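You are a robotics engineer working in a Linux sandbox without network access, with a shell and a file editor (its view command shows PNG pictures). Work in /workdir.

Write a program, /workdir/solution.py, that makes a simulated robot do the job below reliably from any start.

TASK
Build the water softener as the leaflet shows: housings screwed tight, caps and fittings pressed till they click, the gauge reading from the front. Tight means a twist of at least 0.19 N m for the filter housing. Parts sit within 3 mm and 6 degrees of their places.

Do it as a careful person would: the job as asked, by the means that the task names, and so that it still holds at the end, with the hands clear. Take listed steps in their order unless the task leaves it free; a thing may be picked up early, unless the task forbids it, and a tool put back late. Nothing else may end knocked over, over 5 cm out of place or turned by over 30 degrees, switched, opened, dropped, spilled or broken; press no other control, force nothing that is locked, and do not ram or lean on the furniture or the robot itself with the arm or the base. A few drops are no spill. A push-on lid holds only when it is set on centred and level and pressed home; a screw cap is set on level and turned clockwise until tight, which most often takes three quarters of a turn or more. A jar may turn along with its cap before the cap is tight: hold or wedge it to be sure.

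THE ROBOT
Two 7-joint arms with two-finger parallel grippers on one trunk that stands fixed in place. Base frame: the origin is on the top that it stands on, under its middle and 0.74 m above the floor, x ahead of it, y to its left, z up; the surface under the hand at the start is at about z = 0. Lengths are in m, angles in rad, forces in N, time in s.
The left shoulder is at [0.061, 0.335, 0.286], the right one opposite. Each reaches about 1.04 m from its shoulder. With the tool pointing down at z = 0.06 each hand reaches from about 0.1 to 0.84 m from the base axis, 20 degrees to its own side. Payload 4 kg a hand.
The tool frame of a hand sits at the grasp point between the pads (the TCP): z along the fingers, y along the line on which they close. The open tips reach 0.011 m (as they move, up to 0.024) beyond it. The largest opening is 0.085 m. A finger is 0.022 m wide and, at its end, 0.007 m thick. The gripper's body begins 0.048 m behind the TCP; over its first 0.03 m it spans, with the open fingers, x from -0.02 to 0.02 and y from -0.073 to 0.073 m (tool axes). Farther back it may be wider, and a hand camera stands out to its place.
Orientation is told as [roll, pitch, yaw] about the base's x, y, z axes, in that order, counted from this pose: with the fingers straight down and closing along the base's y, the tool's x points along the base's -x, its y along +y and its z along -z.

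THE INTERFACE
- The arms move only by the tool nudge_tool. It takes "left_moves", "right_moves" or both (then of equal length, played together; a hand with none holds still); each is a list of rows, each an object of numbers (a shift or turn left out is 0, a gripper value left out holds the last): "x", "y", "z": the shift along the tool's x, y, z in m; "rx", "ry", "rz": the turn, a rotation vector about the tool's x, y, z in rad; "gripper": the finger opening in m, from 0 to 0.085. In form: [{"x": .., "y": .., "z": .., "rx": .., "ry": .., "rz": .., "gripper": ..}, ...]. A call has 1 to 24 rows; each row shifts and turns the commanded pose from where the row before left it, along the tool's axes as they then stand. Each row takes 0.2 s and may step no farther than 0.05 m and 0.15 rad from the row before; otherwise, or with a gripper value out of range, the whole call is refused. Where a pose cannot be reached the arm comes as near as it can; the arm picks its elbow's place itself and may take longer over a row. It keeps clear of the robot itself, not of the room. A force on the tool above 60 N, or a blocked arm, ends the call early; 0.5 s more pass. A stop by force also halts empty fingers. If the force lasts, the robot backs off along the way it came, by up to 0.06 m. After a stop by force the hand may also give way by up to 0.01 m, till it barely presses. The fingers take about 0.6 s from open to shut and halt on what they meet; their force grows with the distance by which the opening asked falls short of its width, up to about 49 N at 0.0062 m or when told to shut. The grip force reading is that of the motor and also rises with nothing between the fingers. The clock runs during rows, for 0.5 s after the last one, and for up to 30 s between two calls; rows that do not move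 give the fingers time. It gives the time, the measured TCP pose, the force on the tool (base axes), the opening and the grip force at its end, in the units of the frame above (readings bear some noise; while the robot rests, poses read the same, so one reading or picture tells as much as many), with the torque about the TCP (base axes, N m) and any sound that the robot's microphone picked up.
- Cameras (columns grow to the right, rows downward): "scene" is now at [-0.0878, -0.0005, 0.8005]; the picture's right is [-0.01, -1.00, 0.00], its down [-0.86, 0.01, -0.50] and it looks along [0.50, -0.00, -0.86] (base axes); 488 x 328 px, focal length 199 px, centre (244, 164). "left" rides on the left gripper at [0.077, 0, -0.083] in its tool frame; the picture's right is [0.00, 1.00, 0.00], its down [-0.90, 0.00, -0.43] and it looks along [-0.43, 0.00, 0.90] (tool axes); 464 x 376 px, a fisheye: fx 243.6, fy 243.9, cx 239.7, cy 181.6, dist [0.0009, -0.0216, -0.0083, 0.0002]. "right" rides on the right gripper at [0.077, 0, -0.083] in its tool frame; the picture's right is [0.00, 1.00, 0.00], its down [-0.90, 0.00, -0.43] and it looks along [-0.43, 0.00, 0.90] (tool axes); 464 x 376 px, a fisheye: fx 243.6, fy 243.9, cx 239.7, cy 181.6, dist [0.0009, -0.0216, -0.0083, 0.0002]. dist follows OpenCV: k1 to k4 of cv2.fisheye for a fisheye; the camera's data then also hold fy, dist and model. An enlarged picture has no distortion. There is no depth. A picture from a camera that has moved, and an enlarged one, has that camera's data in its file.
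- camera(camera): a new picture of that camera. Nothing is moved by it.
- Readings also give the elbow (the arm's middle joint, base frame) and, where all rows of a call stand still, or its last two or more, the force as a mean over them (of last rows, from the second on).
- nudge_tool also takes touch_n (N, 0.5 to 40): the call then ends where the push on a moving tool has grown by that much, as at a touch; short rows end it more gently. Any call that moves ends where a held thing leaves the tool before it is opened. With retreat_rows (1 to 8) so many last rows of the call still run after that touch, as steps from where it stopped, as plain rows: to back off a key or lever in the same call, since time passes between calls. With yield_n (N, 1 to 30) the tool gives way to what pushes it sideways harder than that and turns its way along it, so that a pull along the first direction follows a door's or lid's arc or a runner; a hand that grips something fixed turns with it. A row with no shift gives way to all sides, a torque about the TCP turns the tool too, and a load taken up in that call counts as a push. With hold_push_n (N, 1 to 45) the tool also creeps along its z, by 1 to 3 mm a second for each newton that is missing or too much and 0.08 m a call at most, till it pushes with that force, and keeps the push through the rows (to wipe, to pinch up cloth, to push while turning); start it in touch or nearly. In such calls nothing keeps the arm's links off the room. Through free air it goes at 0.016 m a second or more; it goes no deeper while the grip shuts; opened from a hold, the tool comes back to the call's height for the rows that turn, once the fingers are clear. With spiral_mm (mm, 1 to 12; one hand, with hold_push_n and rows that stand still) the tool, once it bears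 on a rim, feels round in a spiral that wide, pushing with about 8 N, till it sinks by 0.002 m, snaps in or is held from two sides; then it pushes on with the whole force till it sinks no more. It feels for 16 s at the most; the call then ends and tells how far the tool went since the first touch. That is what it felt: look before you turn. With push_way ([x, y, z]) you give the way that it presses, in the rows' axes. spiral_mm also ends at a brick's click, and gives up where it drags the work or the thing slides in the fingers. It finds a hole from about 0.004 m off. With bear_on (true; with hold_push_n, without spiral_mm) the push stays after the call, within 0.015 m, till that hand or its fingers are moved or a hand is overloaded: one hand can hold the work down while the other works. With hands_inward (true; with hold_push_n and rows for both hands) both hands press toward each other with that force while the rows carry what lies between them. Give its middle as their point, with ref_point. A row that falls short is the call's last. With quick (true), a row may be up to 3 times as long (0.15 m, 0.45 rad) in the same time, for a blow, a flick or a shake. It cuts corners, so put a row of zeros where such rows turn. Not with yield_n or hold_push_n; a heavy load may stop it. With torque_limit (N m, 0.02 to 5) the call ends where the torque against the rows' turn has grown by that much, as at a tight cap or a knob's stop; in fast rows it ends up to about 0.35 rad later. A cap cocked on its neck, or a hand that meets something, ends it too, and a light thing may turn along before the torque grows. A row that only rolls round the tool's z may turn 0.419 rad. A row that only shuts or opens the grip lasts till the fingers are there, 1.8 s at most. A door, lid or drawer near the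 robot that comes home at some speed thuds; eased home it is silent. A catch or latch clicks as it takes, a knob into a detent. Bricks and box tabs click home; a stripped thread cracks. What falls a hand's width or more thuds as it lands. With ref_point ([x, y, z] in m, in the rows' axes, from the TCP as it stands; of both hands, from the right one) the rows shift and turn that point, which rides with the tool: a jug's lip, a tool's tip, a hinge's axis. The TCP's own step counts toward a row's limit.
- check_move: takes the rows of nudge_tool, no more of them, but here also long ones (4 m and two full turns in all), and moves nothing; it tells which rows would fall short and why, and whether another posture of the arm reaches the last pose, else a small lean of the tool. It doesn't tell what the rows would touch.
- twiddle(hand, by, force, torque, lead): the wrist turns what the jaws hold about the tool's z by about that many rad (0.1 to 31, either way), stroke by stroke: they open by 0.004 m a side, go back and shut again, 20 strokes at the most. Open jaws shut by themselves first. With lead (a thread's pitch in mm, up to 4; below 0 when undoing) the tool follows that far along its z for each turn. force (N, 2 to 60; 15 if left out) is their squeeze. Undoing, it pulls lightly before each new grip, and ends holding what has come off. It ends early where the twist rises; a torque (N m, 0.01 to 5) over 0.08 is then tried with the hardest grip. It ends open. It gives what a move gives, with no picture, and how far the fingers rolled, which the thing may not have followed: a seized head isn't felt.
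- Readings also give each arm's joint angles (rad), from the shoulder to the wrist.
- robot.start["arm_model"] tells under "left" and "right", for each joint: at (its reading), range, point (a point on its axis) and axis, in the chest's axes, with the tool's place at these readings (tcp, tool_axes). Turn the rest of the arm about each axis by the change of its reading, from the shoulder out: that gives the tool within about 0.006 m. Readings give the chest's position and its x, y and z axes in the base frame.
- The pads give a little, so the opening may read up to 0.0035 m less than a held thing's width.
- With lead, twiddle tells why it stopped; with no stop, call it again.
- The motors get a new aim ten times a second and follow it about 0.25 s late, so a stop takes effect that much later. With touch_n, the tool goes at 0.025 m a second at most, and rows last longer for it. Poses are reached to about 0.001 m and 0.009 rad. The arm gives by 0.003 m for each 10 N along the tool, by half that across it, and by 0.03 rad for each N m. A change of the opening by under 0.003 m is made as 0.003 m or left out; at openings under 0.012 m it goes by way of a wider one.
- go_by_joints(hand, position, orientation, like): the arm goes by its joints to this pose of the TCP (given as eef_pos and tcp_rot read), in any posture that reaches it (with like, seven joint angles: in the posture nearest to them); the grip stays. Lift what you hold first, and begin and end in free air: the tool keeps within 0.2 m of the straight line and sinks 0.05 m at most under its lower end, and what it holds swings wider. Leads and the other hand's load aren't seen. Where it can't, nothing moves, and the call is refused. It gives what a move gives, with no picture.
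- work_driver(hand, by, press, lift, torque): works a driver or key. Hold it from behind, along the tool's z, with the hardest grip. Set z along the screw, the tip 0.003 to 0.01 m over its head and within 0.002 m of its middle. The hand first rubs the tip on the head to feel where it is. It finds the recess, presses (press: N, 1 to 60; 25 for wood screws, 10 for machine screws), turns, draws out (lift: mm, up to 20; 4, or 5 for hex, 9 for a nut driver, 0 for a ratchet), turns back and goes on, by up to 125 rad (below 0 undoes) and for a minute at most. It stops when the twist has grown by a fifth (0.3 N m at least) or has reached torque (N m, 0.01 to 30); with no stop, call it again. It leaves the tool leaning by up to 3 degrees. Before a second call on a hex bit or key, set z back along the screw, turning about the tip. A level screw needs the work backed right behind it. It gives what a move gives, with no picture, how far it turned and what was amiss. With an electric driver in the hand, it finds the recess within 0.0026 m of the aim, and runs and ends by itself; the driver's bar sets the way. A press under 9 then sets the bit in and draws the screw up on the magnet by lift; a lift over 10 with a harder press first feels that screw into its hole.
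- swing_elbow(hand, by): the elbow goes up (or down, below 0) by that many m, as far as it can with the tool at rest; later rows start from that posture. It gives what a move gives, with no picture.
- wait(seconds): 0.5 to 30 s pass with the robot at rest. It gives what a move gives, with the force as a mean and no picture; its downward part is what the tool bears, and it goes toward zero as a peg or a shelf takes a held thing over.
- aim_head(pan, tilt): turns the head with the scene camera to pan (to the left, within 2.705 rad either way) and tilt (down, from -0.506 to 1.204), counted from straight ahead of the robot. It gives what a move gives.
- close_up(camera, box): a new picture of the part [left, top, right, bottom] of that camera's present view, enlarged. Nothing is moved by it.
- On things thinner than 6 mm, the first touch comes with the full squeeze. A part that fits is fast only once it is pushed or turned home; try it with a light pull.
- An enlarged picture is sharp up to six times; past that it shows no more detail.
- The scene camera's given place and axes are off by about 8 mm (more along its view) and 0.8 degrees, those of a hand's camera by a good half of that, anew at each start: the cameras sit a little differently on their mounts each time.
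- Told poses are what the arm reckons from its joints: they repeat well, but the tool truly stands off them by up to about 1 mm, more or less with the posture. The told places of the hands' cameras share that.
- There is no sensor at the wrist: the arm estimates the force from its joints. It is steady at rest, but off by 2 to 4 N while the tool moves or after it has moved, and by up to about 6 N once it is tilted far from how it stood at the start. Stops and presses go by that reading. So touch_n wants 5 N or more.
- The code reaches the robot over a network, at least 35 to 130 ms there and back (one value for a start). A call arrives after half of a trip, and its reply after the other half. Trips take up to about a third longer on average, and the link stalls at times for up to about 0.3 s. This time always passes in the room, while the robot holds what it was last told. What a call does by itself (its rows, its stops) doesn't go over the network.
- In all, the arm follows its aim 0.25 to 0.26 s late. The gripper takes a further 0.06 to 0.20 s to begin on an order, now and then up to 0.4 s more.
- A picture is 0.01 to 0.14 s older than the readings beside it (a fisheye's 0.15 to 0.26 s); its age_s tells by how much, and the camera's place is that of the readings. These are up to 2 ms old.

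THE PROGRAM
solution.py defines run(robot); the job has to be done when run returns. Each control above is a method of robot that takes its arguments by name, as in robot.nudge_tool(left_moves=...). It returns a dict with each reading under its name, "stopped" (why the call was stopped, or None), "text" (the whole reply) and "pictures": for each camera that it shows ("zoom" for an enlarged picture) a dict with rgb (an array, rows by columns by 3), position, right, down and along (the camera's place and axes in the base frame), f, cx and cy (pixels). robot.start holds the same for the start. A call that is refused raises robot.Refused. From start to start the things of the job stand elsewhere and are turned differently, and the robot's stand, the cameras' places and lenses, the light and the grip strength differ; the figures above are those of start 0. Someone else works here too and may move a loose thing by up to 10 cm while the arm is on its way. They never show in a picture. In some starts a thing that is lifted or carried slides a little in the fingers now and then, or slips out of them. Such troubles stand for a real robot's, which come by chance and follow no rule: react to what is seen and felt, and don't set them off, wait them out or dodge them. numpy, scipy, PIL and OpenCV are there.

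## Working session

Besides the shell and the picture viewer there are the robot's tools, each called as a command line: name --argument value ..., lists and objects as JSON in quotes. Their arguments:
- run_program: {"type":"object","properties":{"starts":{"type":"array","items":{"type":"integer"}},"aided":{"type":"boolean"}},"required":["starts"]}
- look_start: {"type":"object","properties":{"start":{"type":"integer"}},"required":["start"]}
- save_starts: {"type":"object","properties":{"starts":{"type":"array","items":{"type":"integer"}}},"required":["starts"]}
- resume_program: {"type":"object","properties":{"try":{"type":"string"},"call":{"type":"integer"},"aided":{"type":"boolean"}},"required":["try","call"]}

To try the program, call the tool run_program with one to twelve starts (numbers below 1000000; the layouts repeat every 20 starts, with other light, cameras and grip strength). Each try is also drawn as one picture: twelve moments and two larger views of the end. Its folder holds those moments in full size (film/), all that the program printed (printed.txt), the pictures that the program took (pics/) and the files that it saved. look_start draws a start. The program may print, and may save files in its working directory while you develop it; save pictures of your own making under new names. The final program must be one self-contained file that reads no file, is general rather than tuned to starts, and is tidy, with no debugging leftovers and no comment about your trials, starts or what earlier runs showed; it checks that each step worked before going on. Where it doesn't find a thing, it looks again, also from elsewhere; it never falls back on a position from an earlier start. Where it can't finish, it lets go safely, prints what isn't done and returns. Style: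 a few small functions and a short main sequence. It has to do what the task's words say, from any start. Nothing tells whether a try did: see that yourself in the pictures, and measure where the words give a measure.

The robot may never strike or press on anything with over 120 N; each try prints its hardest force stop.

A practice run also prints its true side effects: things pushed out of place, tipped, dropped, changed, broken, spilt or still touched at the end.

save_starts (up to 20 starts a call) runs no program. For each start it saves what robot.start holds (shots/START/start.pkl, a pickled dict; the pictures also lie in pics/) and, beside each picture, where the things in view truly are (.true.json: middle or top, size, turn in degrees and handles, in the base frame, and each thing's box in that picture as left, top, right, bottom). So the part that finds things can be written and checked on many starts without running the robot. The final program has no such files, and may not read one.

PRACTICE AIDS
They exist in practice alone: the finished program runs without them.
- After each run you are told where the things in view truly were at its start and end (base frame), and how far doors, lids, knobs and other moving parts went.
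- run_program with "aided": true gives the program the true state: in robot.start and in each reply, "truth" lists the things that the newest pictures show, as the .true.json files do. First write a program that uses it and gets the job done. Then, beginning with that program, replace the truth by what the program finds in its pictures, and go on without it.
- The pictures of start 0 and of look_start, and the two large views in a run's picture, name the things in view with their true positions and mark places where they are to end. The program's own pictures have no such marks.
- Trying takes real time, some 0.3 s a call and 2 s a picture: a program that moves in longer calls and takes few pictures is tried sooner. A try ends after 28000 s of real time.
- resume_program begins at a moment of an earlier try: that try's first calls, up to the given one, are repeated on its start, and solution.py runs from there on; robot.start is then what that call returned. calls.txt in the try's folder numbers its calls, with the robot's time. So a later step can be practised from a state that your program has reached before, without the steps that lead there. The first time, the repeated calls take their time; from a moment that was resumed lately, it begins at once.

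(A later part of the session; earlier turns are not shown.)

run_program --starts '[1]' --aided true

```text
start 1: the program ran to its end; ended at 7 s after 11 calls; force stops 0; side effects: none; picture: runs/003_start1/film.png
truly, at the start (base frame, m): softener base middle [0.345, 0.15, 0.043], turned -90.0 degrees; sealing ring middle [0.265, 0.415, 0.009], turned -90.0 degrees; sediment cartridge middle [0.395, 0.415, 0.041], turned -90.0 degrees; sealing ring middle [0.265, 0.49, 0.009], turned -90.0 degrees; resin cartridge middle [0.395, 0.49, 0.041], turned -90.0 degrees; sealing ring middle [0.265, 0.565, 0.009], turned -90.0 degrees; carbon cartridge middle [0.395, 0.565, 0.041], turned -90.0 degrees; cartridge cap middle [0.327, 0.415, 0.011], turned -90.0 degrees; filter housing middle [0.412, -0.162, 0.06], turned -87.0 degrees; cartridge cap middle [0.327, 0.49, 0.011], turned -90.0 degrees; filter housing middle [0.428, -0.253, 0.06], turned -87.0 degrees; cartridge cap middle [0.327, 0.565, 0.011], turned -90.0 degrees; filter housing middle [0.509, -0.181, 0.06], turned -87.0 degrees; inlet nipple middle [0.161, -0.01, 0.009], turned 118.0 degrees; outlet nipple middle [0.227, 0.043, 0.009], turned 39.0 degrees; pressure gauge middle [0.328, -0.267, 0.015], turned -87.0 degrees
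truly, at the end (base frame, m): softener base middle [0.345, 0.15, 0.043], turned -90.0 degrees; sealing ring middle [0.265, 0.415, 0.009], turned -90.0 degrees; sediment cartridge middle [0.395, 0.415, 0.041], turned -90.0 degrees; sealing ring middle [0.265, 0.49, 0.009], turned -90.0 degrees; resin cartridge middle [0.395, 0.49, 0.041], turned -90.0 degrees; sealing ring middle [0.265, 0.565, 0.009], turned -90.0 degrees; carbon cartridge middle [0.395, 0.565, 0.041], turned -90.0 degrees; cartridge cap middle [0.327, 0.415, 0.011], turned -90.0 degrees; filter housing middle [0.412, -0.162, 0.06], turned -87.0 degrees; cartridge cap middle [0.327, 0.49, 0.011], turned -90.0 degrees; filter housing middle [0.428, -0.253, 0.06], turned -87.0 degrees; cartridge cap middle [0.327, 0.565, 0.011], turned -90.0 degrees; filter housing middle [0.509, -0.181, 0.06], turned -87.0 degrees; inlet nipple middle [0.161, -0.01, 0.009], turned 118.0 degrees; outlet nipple middle [0.227, 0.043, 0.009], turned 39.0 degrees; pressure gauge middle [0.328, -0.267, 0.015], turned -87.0 degrees
l's z of: [5.934, -0.349]
chest position: [-0.0001, 0.0001, 0.2858]
chest axes: [[1.0, 0.0, 0.0], [0.0, 1.0, 0.0], [0.0, 0.0, 1.0]]
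head pan, tilt: [0.291, 1.084]
['stopped', 'text', 'time', 'left_eef_pos', 'left_tcp_rot', 'left_ft_force', 'left_moment', 'left_gripper_width', 'left_grip_force', 'left_joint angles', 'left_elbow', 'right_eef_pos', 'right_tcp_rot', 'right_ft_force', 'right_moment', 'right_gripper_width', 'right_grip_force', 'right_joint angles', 'right_elbow', "right joints allow a turn about the tool's z of", 'chest position', 'chest axes', 'head pan, tilt', 'truth', 'pictures'] []
taken ['stopped', 'text', 'taken', 'truth', 'pictures']
3.86 times; it has an f, cx and cy of its own
{'position': array([-0.0939,  0.0197,  0.7977]), 'right': array([ 0.2865, -0.9581,  0.    ]), 'down': array([-0.847 , -0.2533, -0.4674]), 'along': array([ 0.4478,  0.1339, -0.884 ]), 'f': 734.4, 'cx': 172.6, 'cy': 401.3, 'age_s': 0.048, 'rgb': (328, 488, 3)}
time: 6.6
left_eef_pos: [0.4751, 0.5144, 0.3334]
left_tcp_rot: [0.0, 0.0, -0.002]
left_ft_force: [0.0, 0.1, -0.3]
left_moment: [-0.05, -0.01, 0.03]
left_gripper_width: 0.0851
left_grip_force: 0.0
left_joint angles: [0.11, 0.408, 0.826, 1.37, -0.297, 1.491, -2.443]
left_elbow: [0.2309, 0.3181, 0.6702]
right_eef_pos: [0.4494, 0.1487, 0.2602]
right_tcp_rot: [0.003, -0.447, -0.002]
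right_ft_force: [-0.5, -0.6, -0.6]
right_moment: [-0.02, -0.26, 0.14]
right_gripper_width: 0.0851
right_grip_force: 0.0
right_joint angles: [1.077, 0.611, -0.002, 1.255, 0.443, 1.094, 1.894]
right_elbow: [0.1791, -0.1199, 0.6311]
right joints allow a turn about the tool's z of: [5.934, -1.396]
chest position: [-0.0001, 0.0001, 0.2858]
chest axes: [[1.0, 0.0, 0.0], [0.0, 1.0, 0.0], [0.0, 0.0, 1.0]]
head pan, tilt: [0.291, 1.084]
['stopped', 'text', 'time', 'left_eef_pos', 'left_tcp_rot', 'left_ft_force', 'left_moment', 'left_gripper_width', 'left_grip_force', 'left_joint angles', 'left_elbow', 'right_eef_pos', 'right_tcp_rot', 'right_ft_force', 'right_moment', 'right_gripper_width', 'right_grip_force', 'right_joint angles', 'right_elbow', "right joints allow a turn about the tool's z of", 'chest position', 'chest axes', 'head pan, tilt', 'truth', 'pictures'] []
{'position': array([0.3436, 0.149 , 0.3024]), 'right': array([5.e-04, 1.e+00, 8.e-04]), 'down': array([ 0.6286, -0.0009,  0.7778]), 'along': array([ 7.778e-01,  2.000e-04, -6.286e-01]), 'f': 530.4, 'cx': 49.2, 'cy': -7.2, 'age_s': 0.175, 'rgb': (464, 464, 3)}
['Refused', 'start']
```

```bash
cd /workdir; ls runs/003_start1 runs/003_start1/pics; cat runs/003_start1/calls.txt | cut -c1-300; python3 -c "
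from PIL import Image
import glob
fs=sorted(glob.glob('runs/003_start1/pics/*zoom*.png'))
print(fs,[Image.open(f).size for f in fs])
Image.open(fs[0]).resize((488*3,328*3),Image.LANCZOS).save('tmp/a.png')
W=Image.new('RGB',(464*2,464*3))
for i,f in enumerate(fs[1:]): W.paste(Image.open(f),((i%2)*464,(i//2)*464))
W.save('tmp/b.png')
"
```

```text
runs/003_start1:
calls.txt
film
film.png
pics
printed.txt
solution.py

runs/003_start1/pics:
000_left.json
000_left.png
000_right.json
000_right.png
000_scene.json
000_scene.png
002_scene.json
002_scene.png
003_zoom.json
003_zoom.png
005_right.json
005_right.png
006_zoom.json
006_zoom.png
007_zoom.json
007_zoom.png
008_zoom.json
008_zoom.png
009_zoom.json
009_zoom.png
010_zoom.json
010_zoom.png
011_zoom.json
011_zoom.png
1 2.9 s nudge_tool
2 3.0 s camera
3 3.1 s close_up
4 6.6 s nudge_tool
5 6.7 s camera
6 6.8 s close_up
7 6.8 s close_up
8 6.9 s close_up
9 7.0 s close_up
10 7.0 s close_up
11 7.1 s close_up
['runs/003_start1/pics/003_zoom.png', 'runs/003_start1/pics/006_zoom.png', 'runs/003_start1/pics/007_zoom.png', 'runs/003_start1/pics/008_zoom.png', 'runs/003_start1/pics/009_zoom.png', 'runs/003_start1/pics/010_zoom.png', 'runs/003_start1/pics/011_zoom.png'] [(488, 328), (464, 464), (464, 464), (464, 464), (464, 464), (464, 464), (464, 464)]
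```

View /workdir/tmp/a.png

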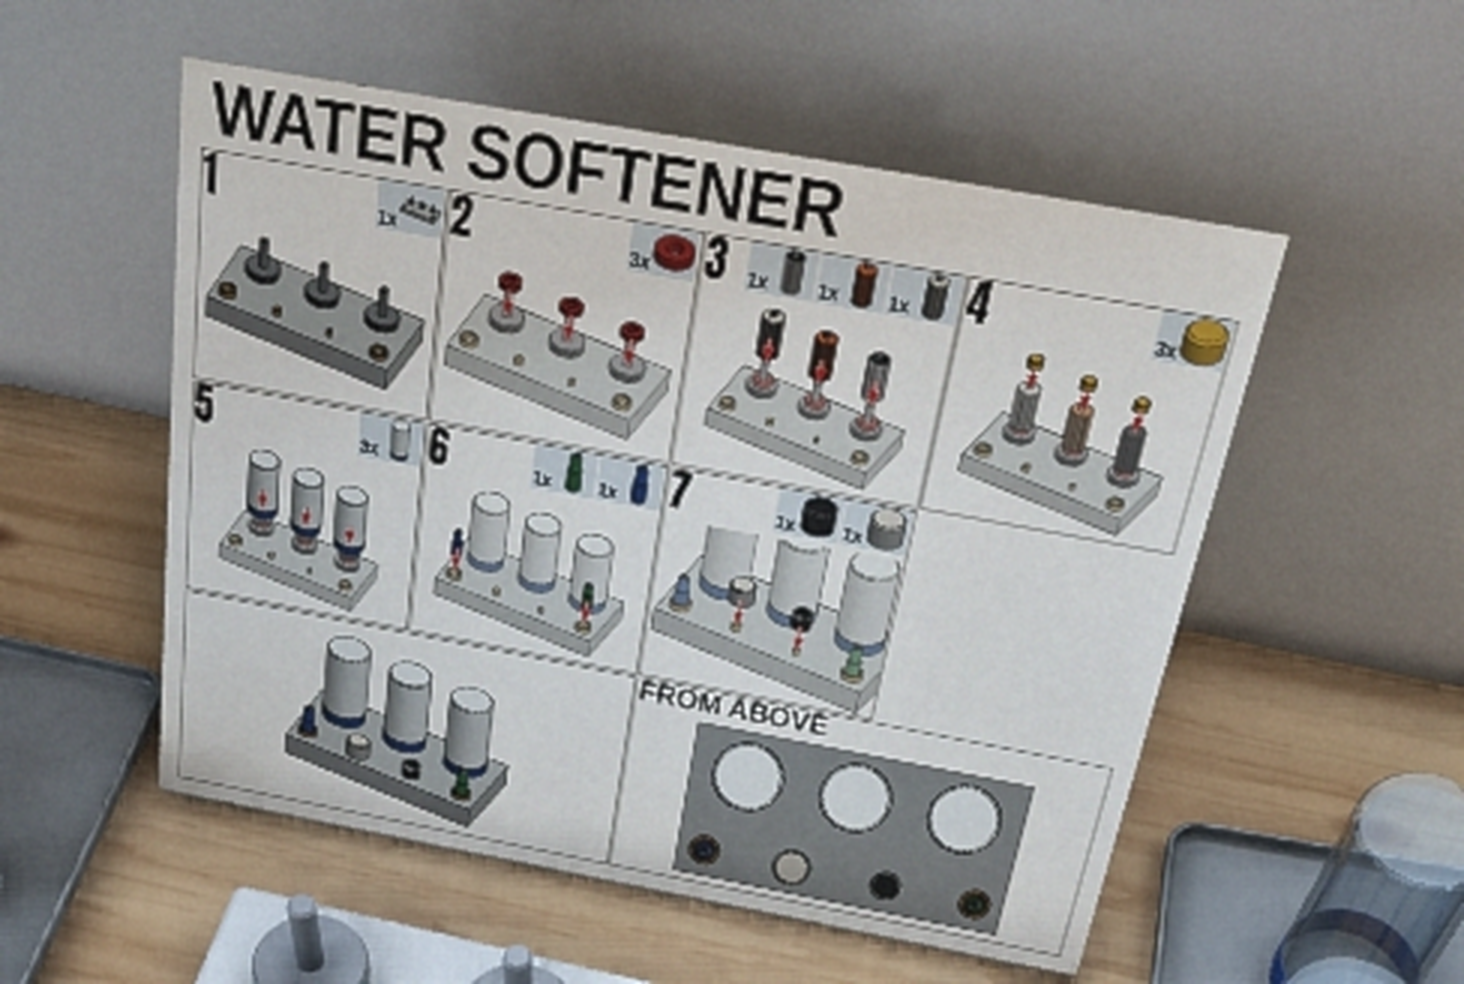

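View /workdir/tmp/b.png

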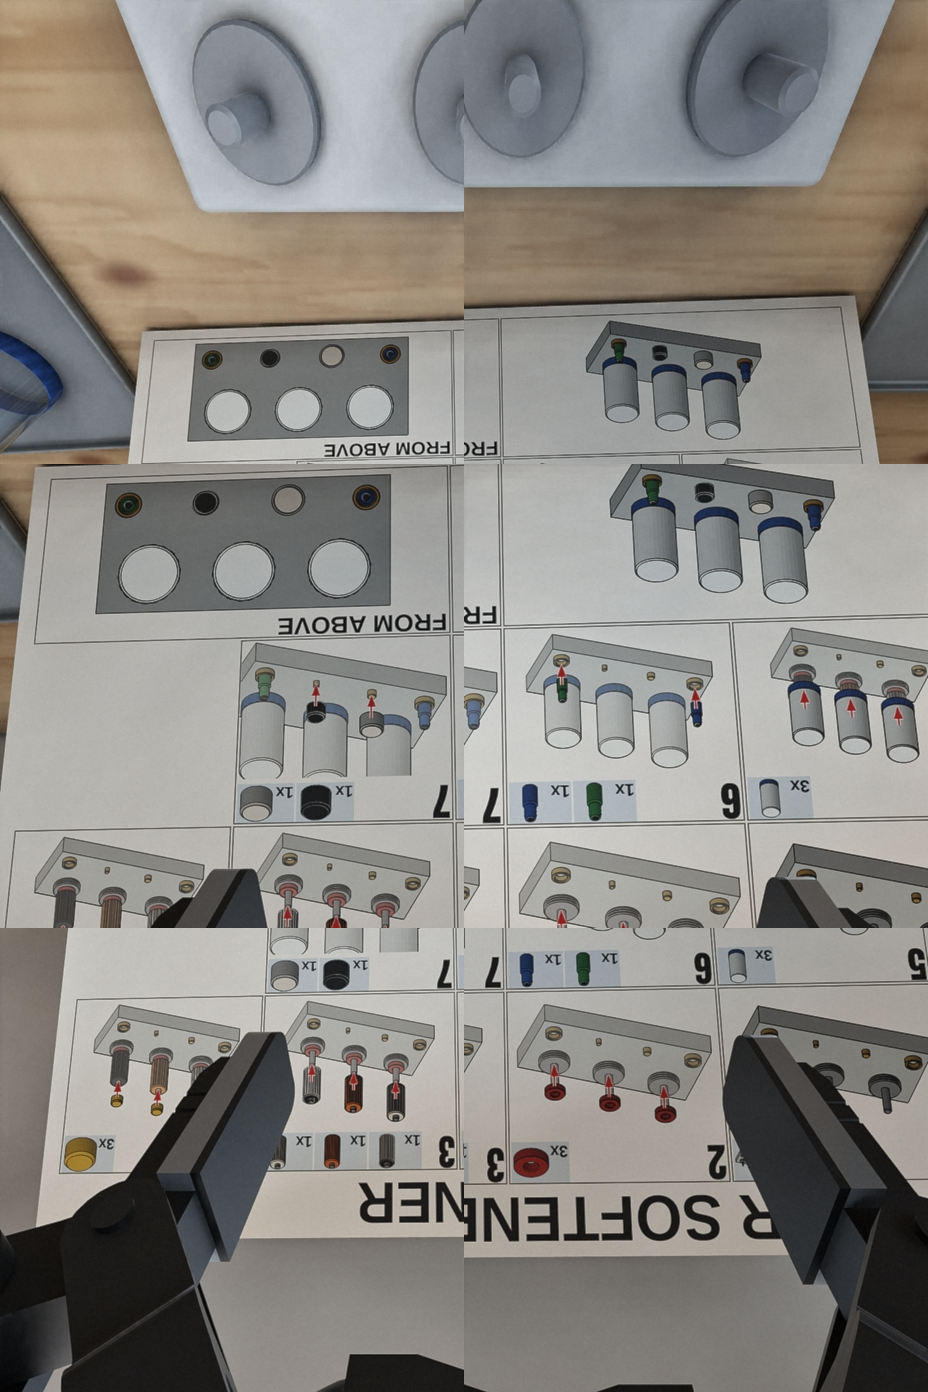

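```bash
cd /workdir; cat > lib0.py <<'EOF'
import numpy as np, pickle, cv2
from scipy.spatial.transform import Rotation as Rot
R0=np.diag([-1.,1,-1])
st={}
def pose(h):
    r=st['r']; return np.array(r[h+'_eef_pos']), Rot.from_euler('xyz',r[h+'_tcp_rot']).as_matrix()@R0
def go(h,p,rpy,grip=None,**kw):
    robot=st['robot']
    p0,Ra=pose(h); Rb=Rot.from_euler('xyz',rpy).as_matrix()@R0
    rv=Rot.from_matrix(Ra.T@Rb).as_rotvec(); d=np.array(p)-p0
    n=int(max(np.linalg.norm(d)/0.04,np.linalg.norm(rv)/0.14))+1
    rows=[];R=Ra
    for i in range(n):
        s=R.T@d/n; rows.append(dict(x=s[0],y=s[1],z=s[2],rx=rv[0]/n,ry=rv[1]/n,rz=rv[2]/n)); R=R@Rot.from_rotvec(rv/n).as_matrix()
    if grip is not None: rows[0]['gripper']=grip
    st['r']=r=robot.nudge_tool(**{h+'_moves':rows},**kw); print(r['time'],r[h+'_eef_pos'],r[h+'_tcp_rot'],r['stopped'])
    return r
def project(c,P):
    d=np.asarray(P,float)-c['position']; x,y,z=d@c['right'],d@c['down'],d@c['along']
    if c.get('model')=='fisheye':
        r=np.hypot(x,y); t=np.arctan2(r,z); k=c['dist']; td=t*(1+k[0]*t**2+k[1]*t**4+k[2]*t**6+k[3]*t**8)
        return np.array([c['cx']+c['f']*x/r*td, c['cy']+c['fy']*y/r*td])
    return np.array([c['cx']+c['f']*x/z,c['cy']+c['f']*y/z])
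def zoom(h,c,P,half):
    u,v=project(c,P); H,W=c['rgb'].shape[:2]
    box=[int(max(0,u-half)),int(max(0,v-half)),int(min(W,u+half)),int(min(H,v+half))]
    try: return st['robot'].close_up(camera=h,box=box)
    except Exception as e: print(e,box)
EOF
cat lib0.py > solution.py; cat >> solution.py <<'EOF'
def run(robot):
    st['r']=robot.start; st['robot']=robot
    go('right',[0.42,0.15,0.36],[0,-0.75,0])
    r=robot.camera(camera='right')
    for v in (70,130):
      for u in (170,220,270,320):
        r=robot.close_up(camera='right',box=[u-40,v-40,u+40,v+40])
    go('right',[0.30,-0.25,0.20],[0,-0.3,0])
    c=robot.camera(camera='right')['pictures']['right']
    zoom('right',c,[0.328,-0.267,0.02],40)
    zoom('right',c,[0.345,-0.315,0.02],40)
    zoom('right',c,[0.412,-0.162,0.05],90)
    go('right',[0.21,0.02,0.12],[0,0,0])
    c=robot.camera(camera='right')['pictures']['right']
    zoom('right',c,[0.161,-0.01,0.01],45)
    zoom('right',c,[0.227,0.043,0.01],45)
    go('right',[0.29,0.15,0.15],[0,-0.3,0])
    c=robot.camera(camera='right')['pictures']['right']
    for y in (0.03,0.11,0.19,0.27): zoom('right',c,[0.305,y,0.035],45)
    zoom('right',c,[0.375,0.15,0.05],60)
    go('right',[0.25,-0.1,0.25],[0,0,0])
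    go('left',[0.30,0.49,0.15],[0,-0.3,0])
    c=robot.camera(camera='left')['pictures']['left']
    zoom('left',c,[0.265,0.49,0.01],40)
    zoom('left',c,[0.327,0.49,0.01],40)
    for y in (0.415,0.49,0.565): zoom('left',c,[0.395,y,0.04],50)
EOF
cat > mont.py <<'EOF'
import sys,glob
from PIL import Image, ImageDraw
def mont(fs,out,cols=4,scale=1):
    ims=[Image.open(f).convert('RGB') for f in fs]
    w=int(max(i.size[0] for i in ims)*scale);h=int(max(i.size[1] for i in ims)*scale)
    W=Image.new('RGB',(w*min(cols,len(ims)),h*((len(ims)+cols-1)//cols)))
    for i,(f,im) in enumerate(zip(fs,ims)):
        if scale!=1: im=im.resize((int(im.size[0]*scale),int(im.size[1]*scale)),Image.LANCZOS)
        d=ImageDraw.Draw(im); d.text((3,3),'/'.join(f.split('/')[-3::2])[-34:],fill=(255,0,255))
        W.paste(im,((i%cols)*w,(i//cols)*h))
    W.save(out)
if __name__=='__main__':
    mont(sys.argv[4:],sys.argv[1],int(sys.argv[2]),float(sys.argv[3]))
EOF
```

```text
(no output)
```

run_program --starts '[1]' --aided true

```text
start 1: the program ran to its end; ended at 16 s after 34 calls; force stops 0; side effects: none; picture: runs/004_start1/film.png
truly, at the start (base frame, m): softener base middle [0.345, 0.15, 0.043], turned -90.0 degrees; sealing ring middle [0.265, 0.415, 0.009], turned -90.0 degrees; sediment cartridge middle [0.395, 0.415, 0.041], turned -90.0 degrees; sealing ring middle [0.265, 0.49, 0.009], turned -90.0 degrees; resin cartridge middle [0.395, 0.49, 0.041], turned -90.0 degrees; sealing ring middle [0.265, 0.565, 0.009], turned -90.0 degrees; carbon cartridge middle [0.395, 0.565, 0.041], turned -90.0 degrees; cartridge cap middle [0.327, 0.415, 0.011], turned -90.0 degrees; filter housing middle [0.412, -0.162, 0.06], turned -87.0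 degrees; cartridge cap middle [0.327, 0.49, 0.011], turned -90.0 degrees; filter housing middle [0.428, -0.253, 0.06], turned -87.0 degrees; cartridge cap middle [0.327, 0.565, 0.011], turned -90.0 degrees; filter housing middle [0.509, -0.181, 0.06], turned -87.0 degrees; inlet nipple middle [0.161, -0.01, 0.009], turned 118.0 degrees; outlet nipple middle [0.227, 0.043, 0.009], turned 39.0 degrees; pressure gauge middle [0.328, -0.267, 0.015], turned -87.0 degrees
truly, at the end (base frame, m): softener base middle [0.345, 0.15, 0.043], turned -90.0 degrees; sealing ring middle [0.265, 0.415, 0.009], turned -90.0 degrees; sediment cartridge middle [0.395, 0.415, 0.041], turned -90.0 degrees; sealing ring middle [0.265, 0.49, 0.009], turned -90.0 degrees; resin cartridge middle [0.395, 0.49, 0.041], turned -90.0 degrees; sealing ring middle [0.265, 0.565, 0.009], turned -90.0 degrees; carbon cartridge middle [0.395, 0.565, 0.041], turned -90.0 degrees; cartridge cap middle [0.327, 0.415, 0.011], turned -90.0 degrees; filter housing middle [0.412, -0.162, 0.06], turned -87.0 degrees; cartridge cap middle [0.327, 0.49, 0.011], turned -90.0 degrees; filter housing middle [0.428, -0.253, 0.06], turned -87.0 degrees; cartridge cap middle [0.327, 0.565, 0.011], turned -90.0 degrees; filter housing middle [0.509, -0.181, 0.06], turned -87.0 degrees; inlet nipple middle [0.161, -0.01, 0.009], turned 118.0 degrees; outlet nipple middle [0.227, 0.043, 0.009], turned 39.0 degrees; pressure gauge middle [0.328, -0.267, 0.015], turned -87.0 degrees
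1.8 [0.4202, 0.1499, 0.3608] [0.003, -0.749, -0.003] None
5.4 [0.3004, -0.2508, 0.2001] [0.004, -0.3, 0.004] None
8.7 [0.2117, 0.02, 0.1191] [-0.007, 0.0, 0.0] None
10.4 [0.2904, 0.1499, 0.1494] [0.0, -0.3, -0.002] None
13.5 [0.249, -0.0991, 0.2499] [0.0, -0.002, 0.002] None
15.7 [0.2997, 0.4899, 0.1492] [0.002, -0.298, -0.001] None
```

```bash
cd /workdir; fs=(runs/004_start1/pics/*zoom.png); python3 mont.py tmp/a.png 4 1 ${fs[@]:0:8}; python3 -c "
from PIL import Image
Image.open('tmp/a.png').rotate(180).save('tmp/a.png')"; python3 mont.py tmp/b.png 4 1 ${fs[@]:8}; python3 mont.py tmp/c.png 3 1.3 runs/004_start1/pics/0[0-9][0-9]_{right,left}.png
```

```text
(no output)
```

View /workdir/tmp/a.png

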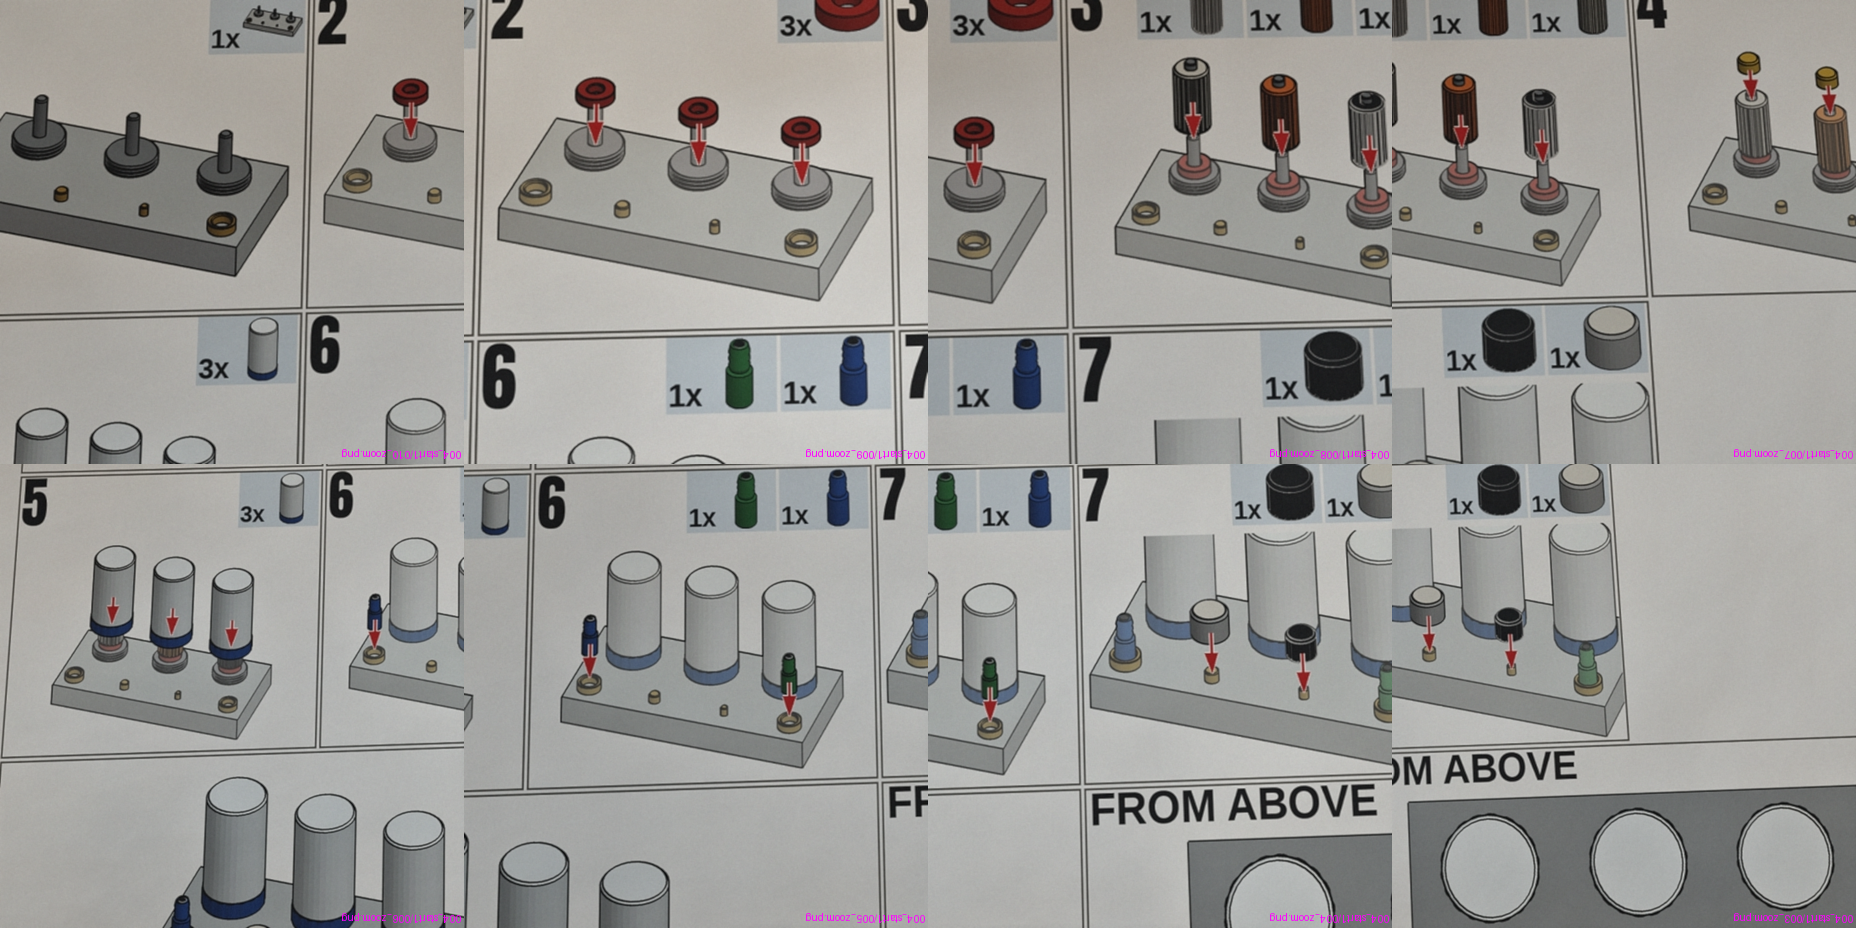

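View /workdir/tmp/b.png

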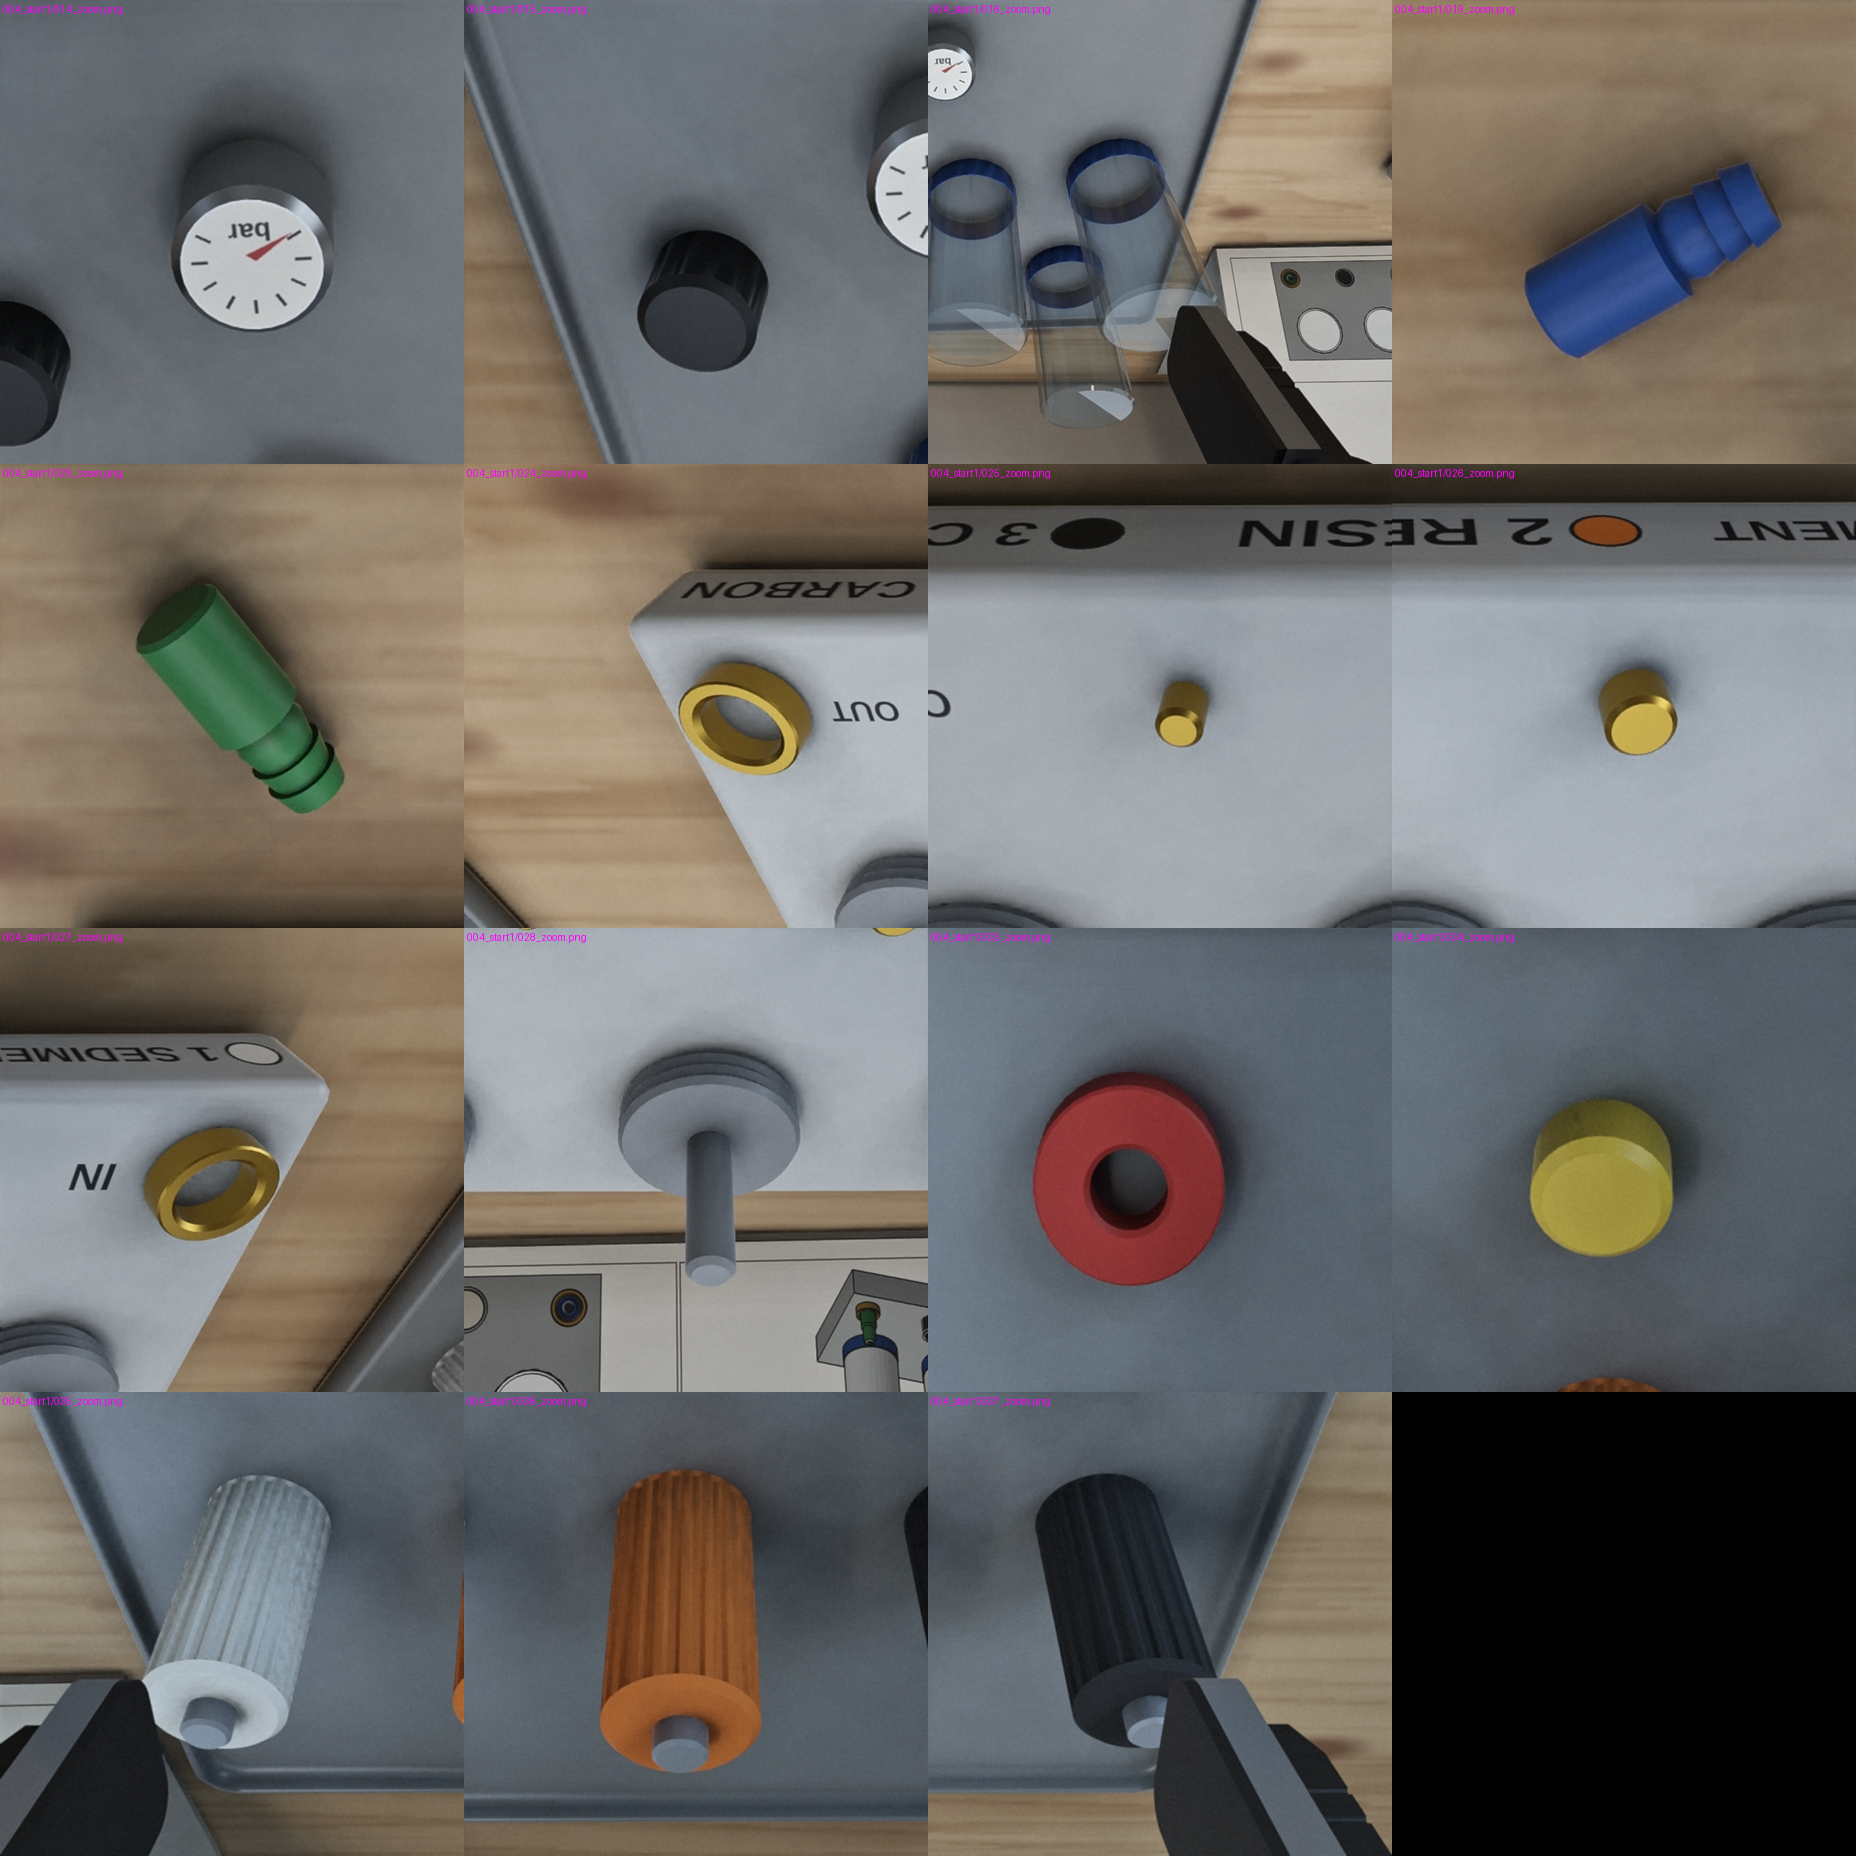

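View /workdir/tmp/c.png

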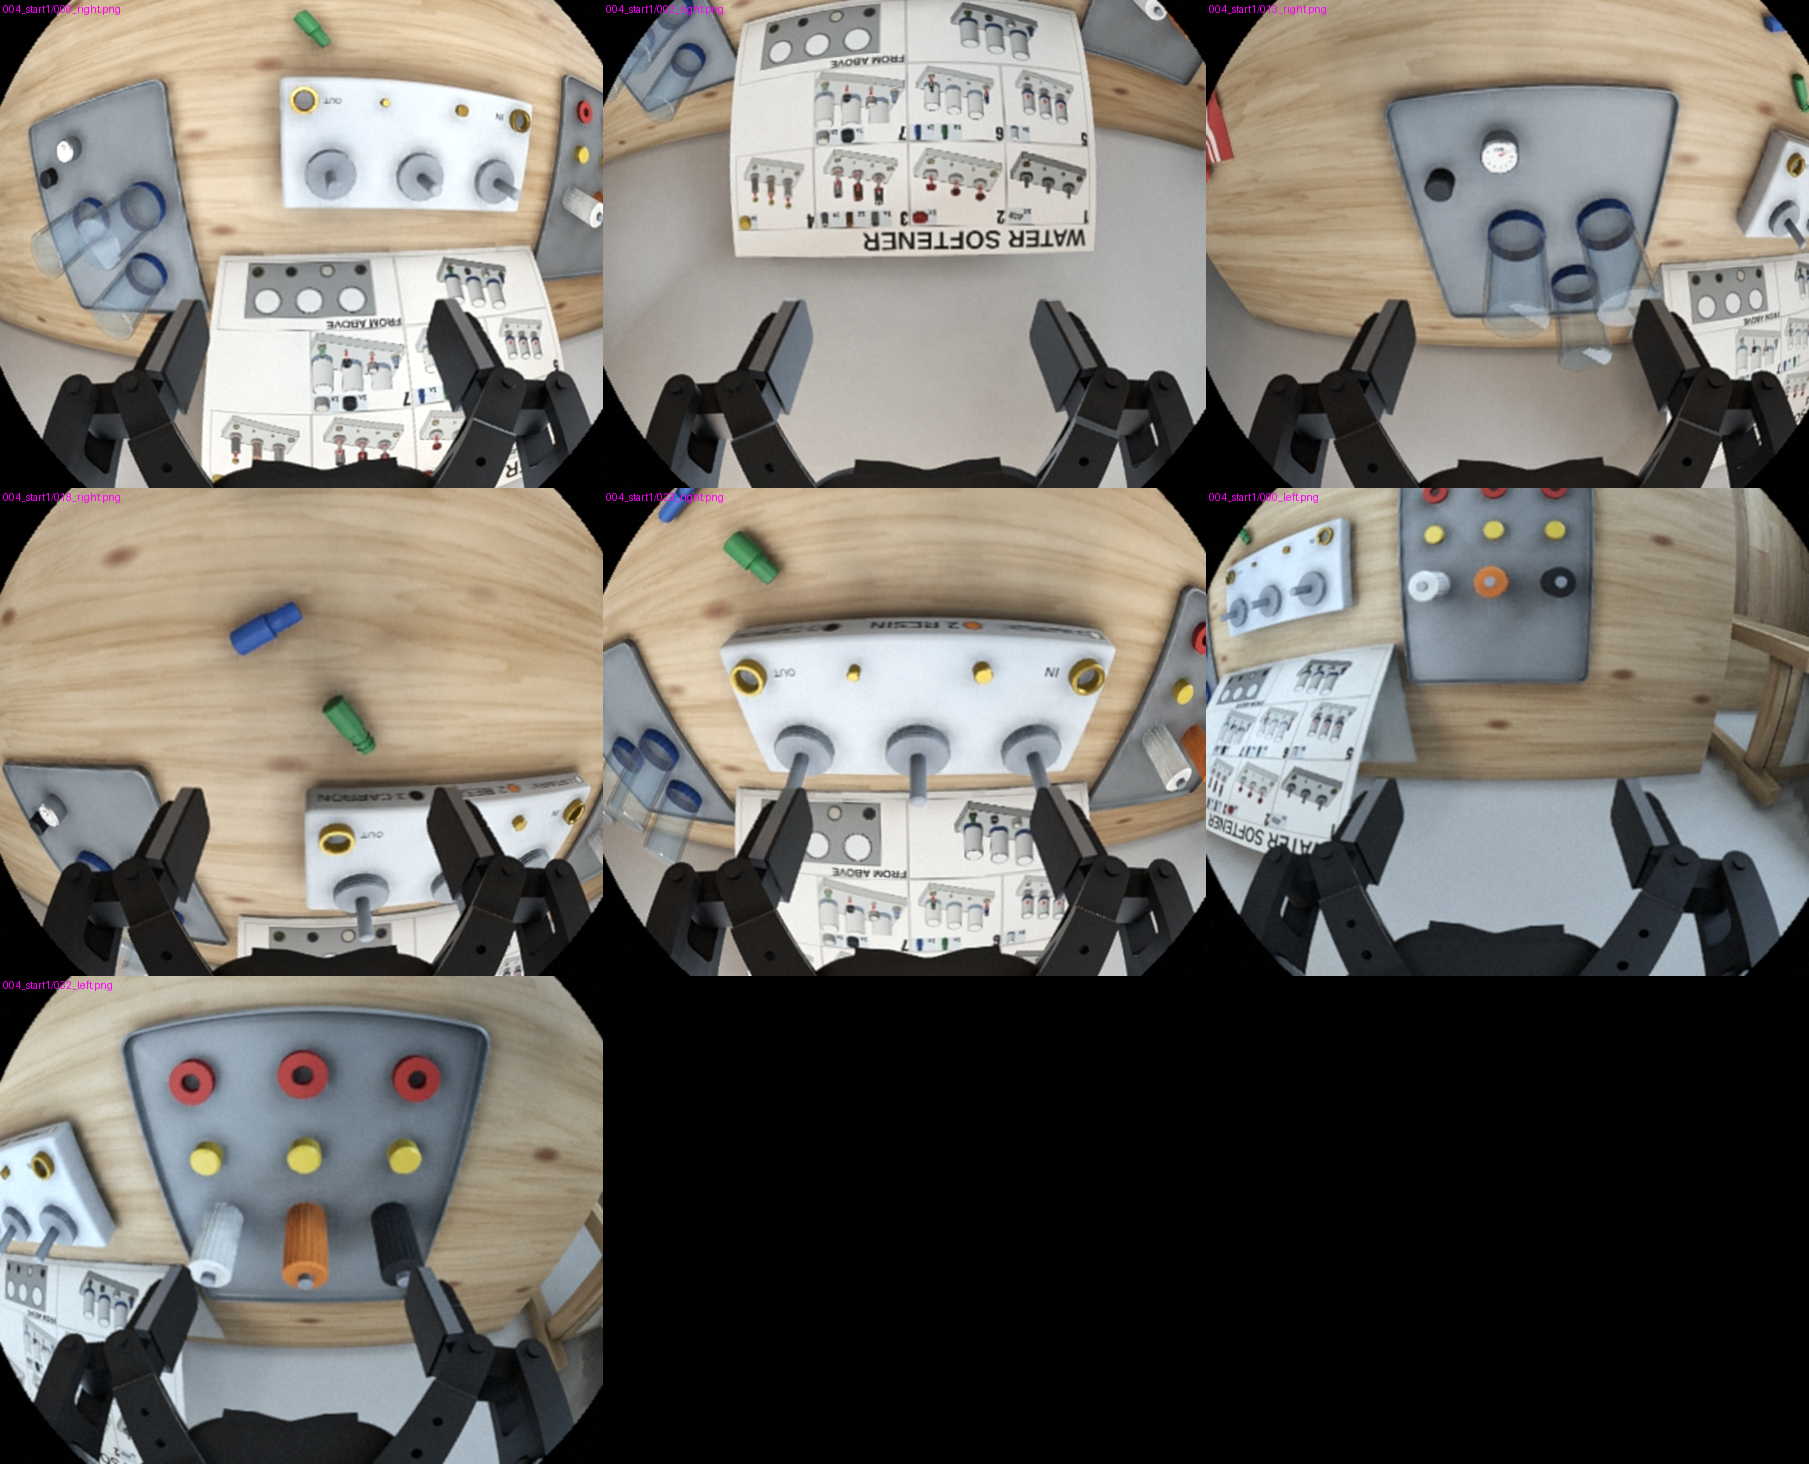

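```bash
cd /workdir; cat lib0.py > solution.py; cat >> solution.py <<'EOF'
def run(robot):
    st['r']=robot.start; st['robot']=robot
    for rows in ([dict(rz=1.0)],[dict(rz=-1.0)],[dict(x=0.2),dict(x=0.15)],[dict(x=-0.6)],[dict(x=0.3,y=-0.3,z=0.2)]):
        r=robot.check_move(right_moves=rows); print(rows, {k:v for k,v in r.items() if k!='truth'})
    go('left',[0.40,0.55,0.33],[0,0,0])
    pts=[(0.305,0.03,0.035),(0.305,0.11,0.035),(0.305,0.19,0.035),(0.305,0.27,0.035),(0.375,0.15,0.06),(0.375,0.065,0.06),(0.375,0.235,0.06)]
    views=[([0.33,0.15,0.17],[0,0,0]),([0.30,0.15,0.13],[0,-0.5,0]),([0.345,0.15,0.17],[0,0,-1.2]),([0.345,0.15,0.18],[0,0,-2.4]),([0.33,0.15,0.2],[0,0,-3.1]),([0.33,0.17,0.2],[0,0.0,-4.6])]
    for p,rpy in views:
        go('right',p,rpy)
        c=robot.camera(camera='right')['pictures']['right']
        print(st['r']['right_joint angles'])
        c=robot.camera(camera='right')['pictures']['right']
        print(c['position'])
        for P in pts: zoom('right',c,P,39 if P[2]<0.05 else 55)
    print(st['r']['text'])
EOF
```

```text
(no output)
```

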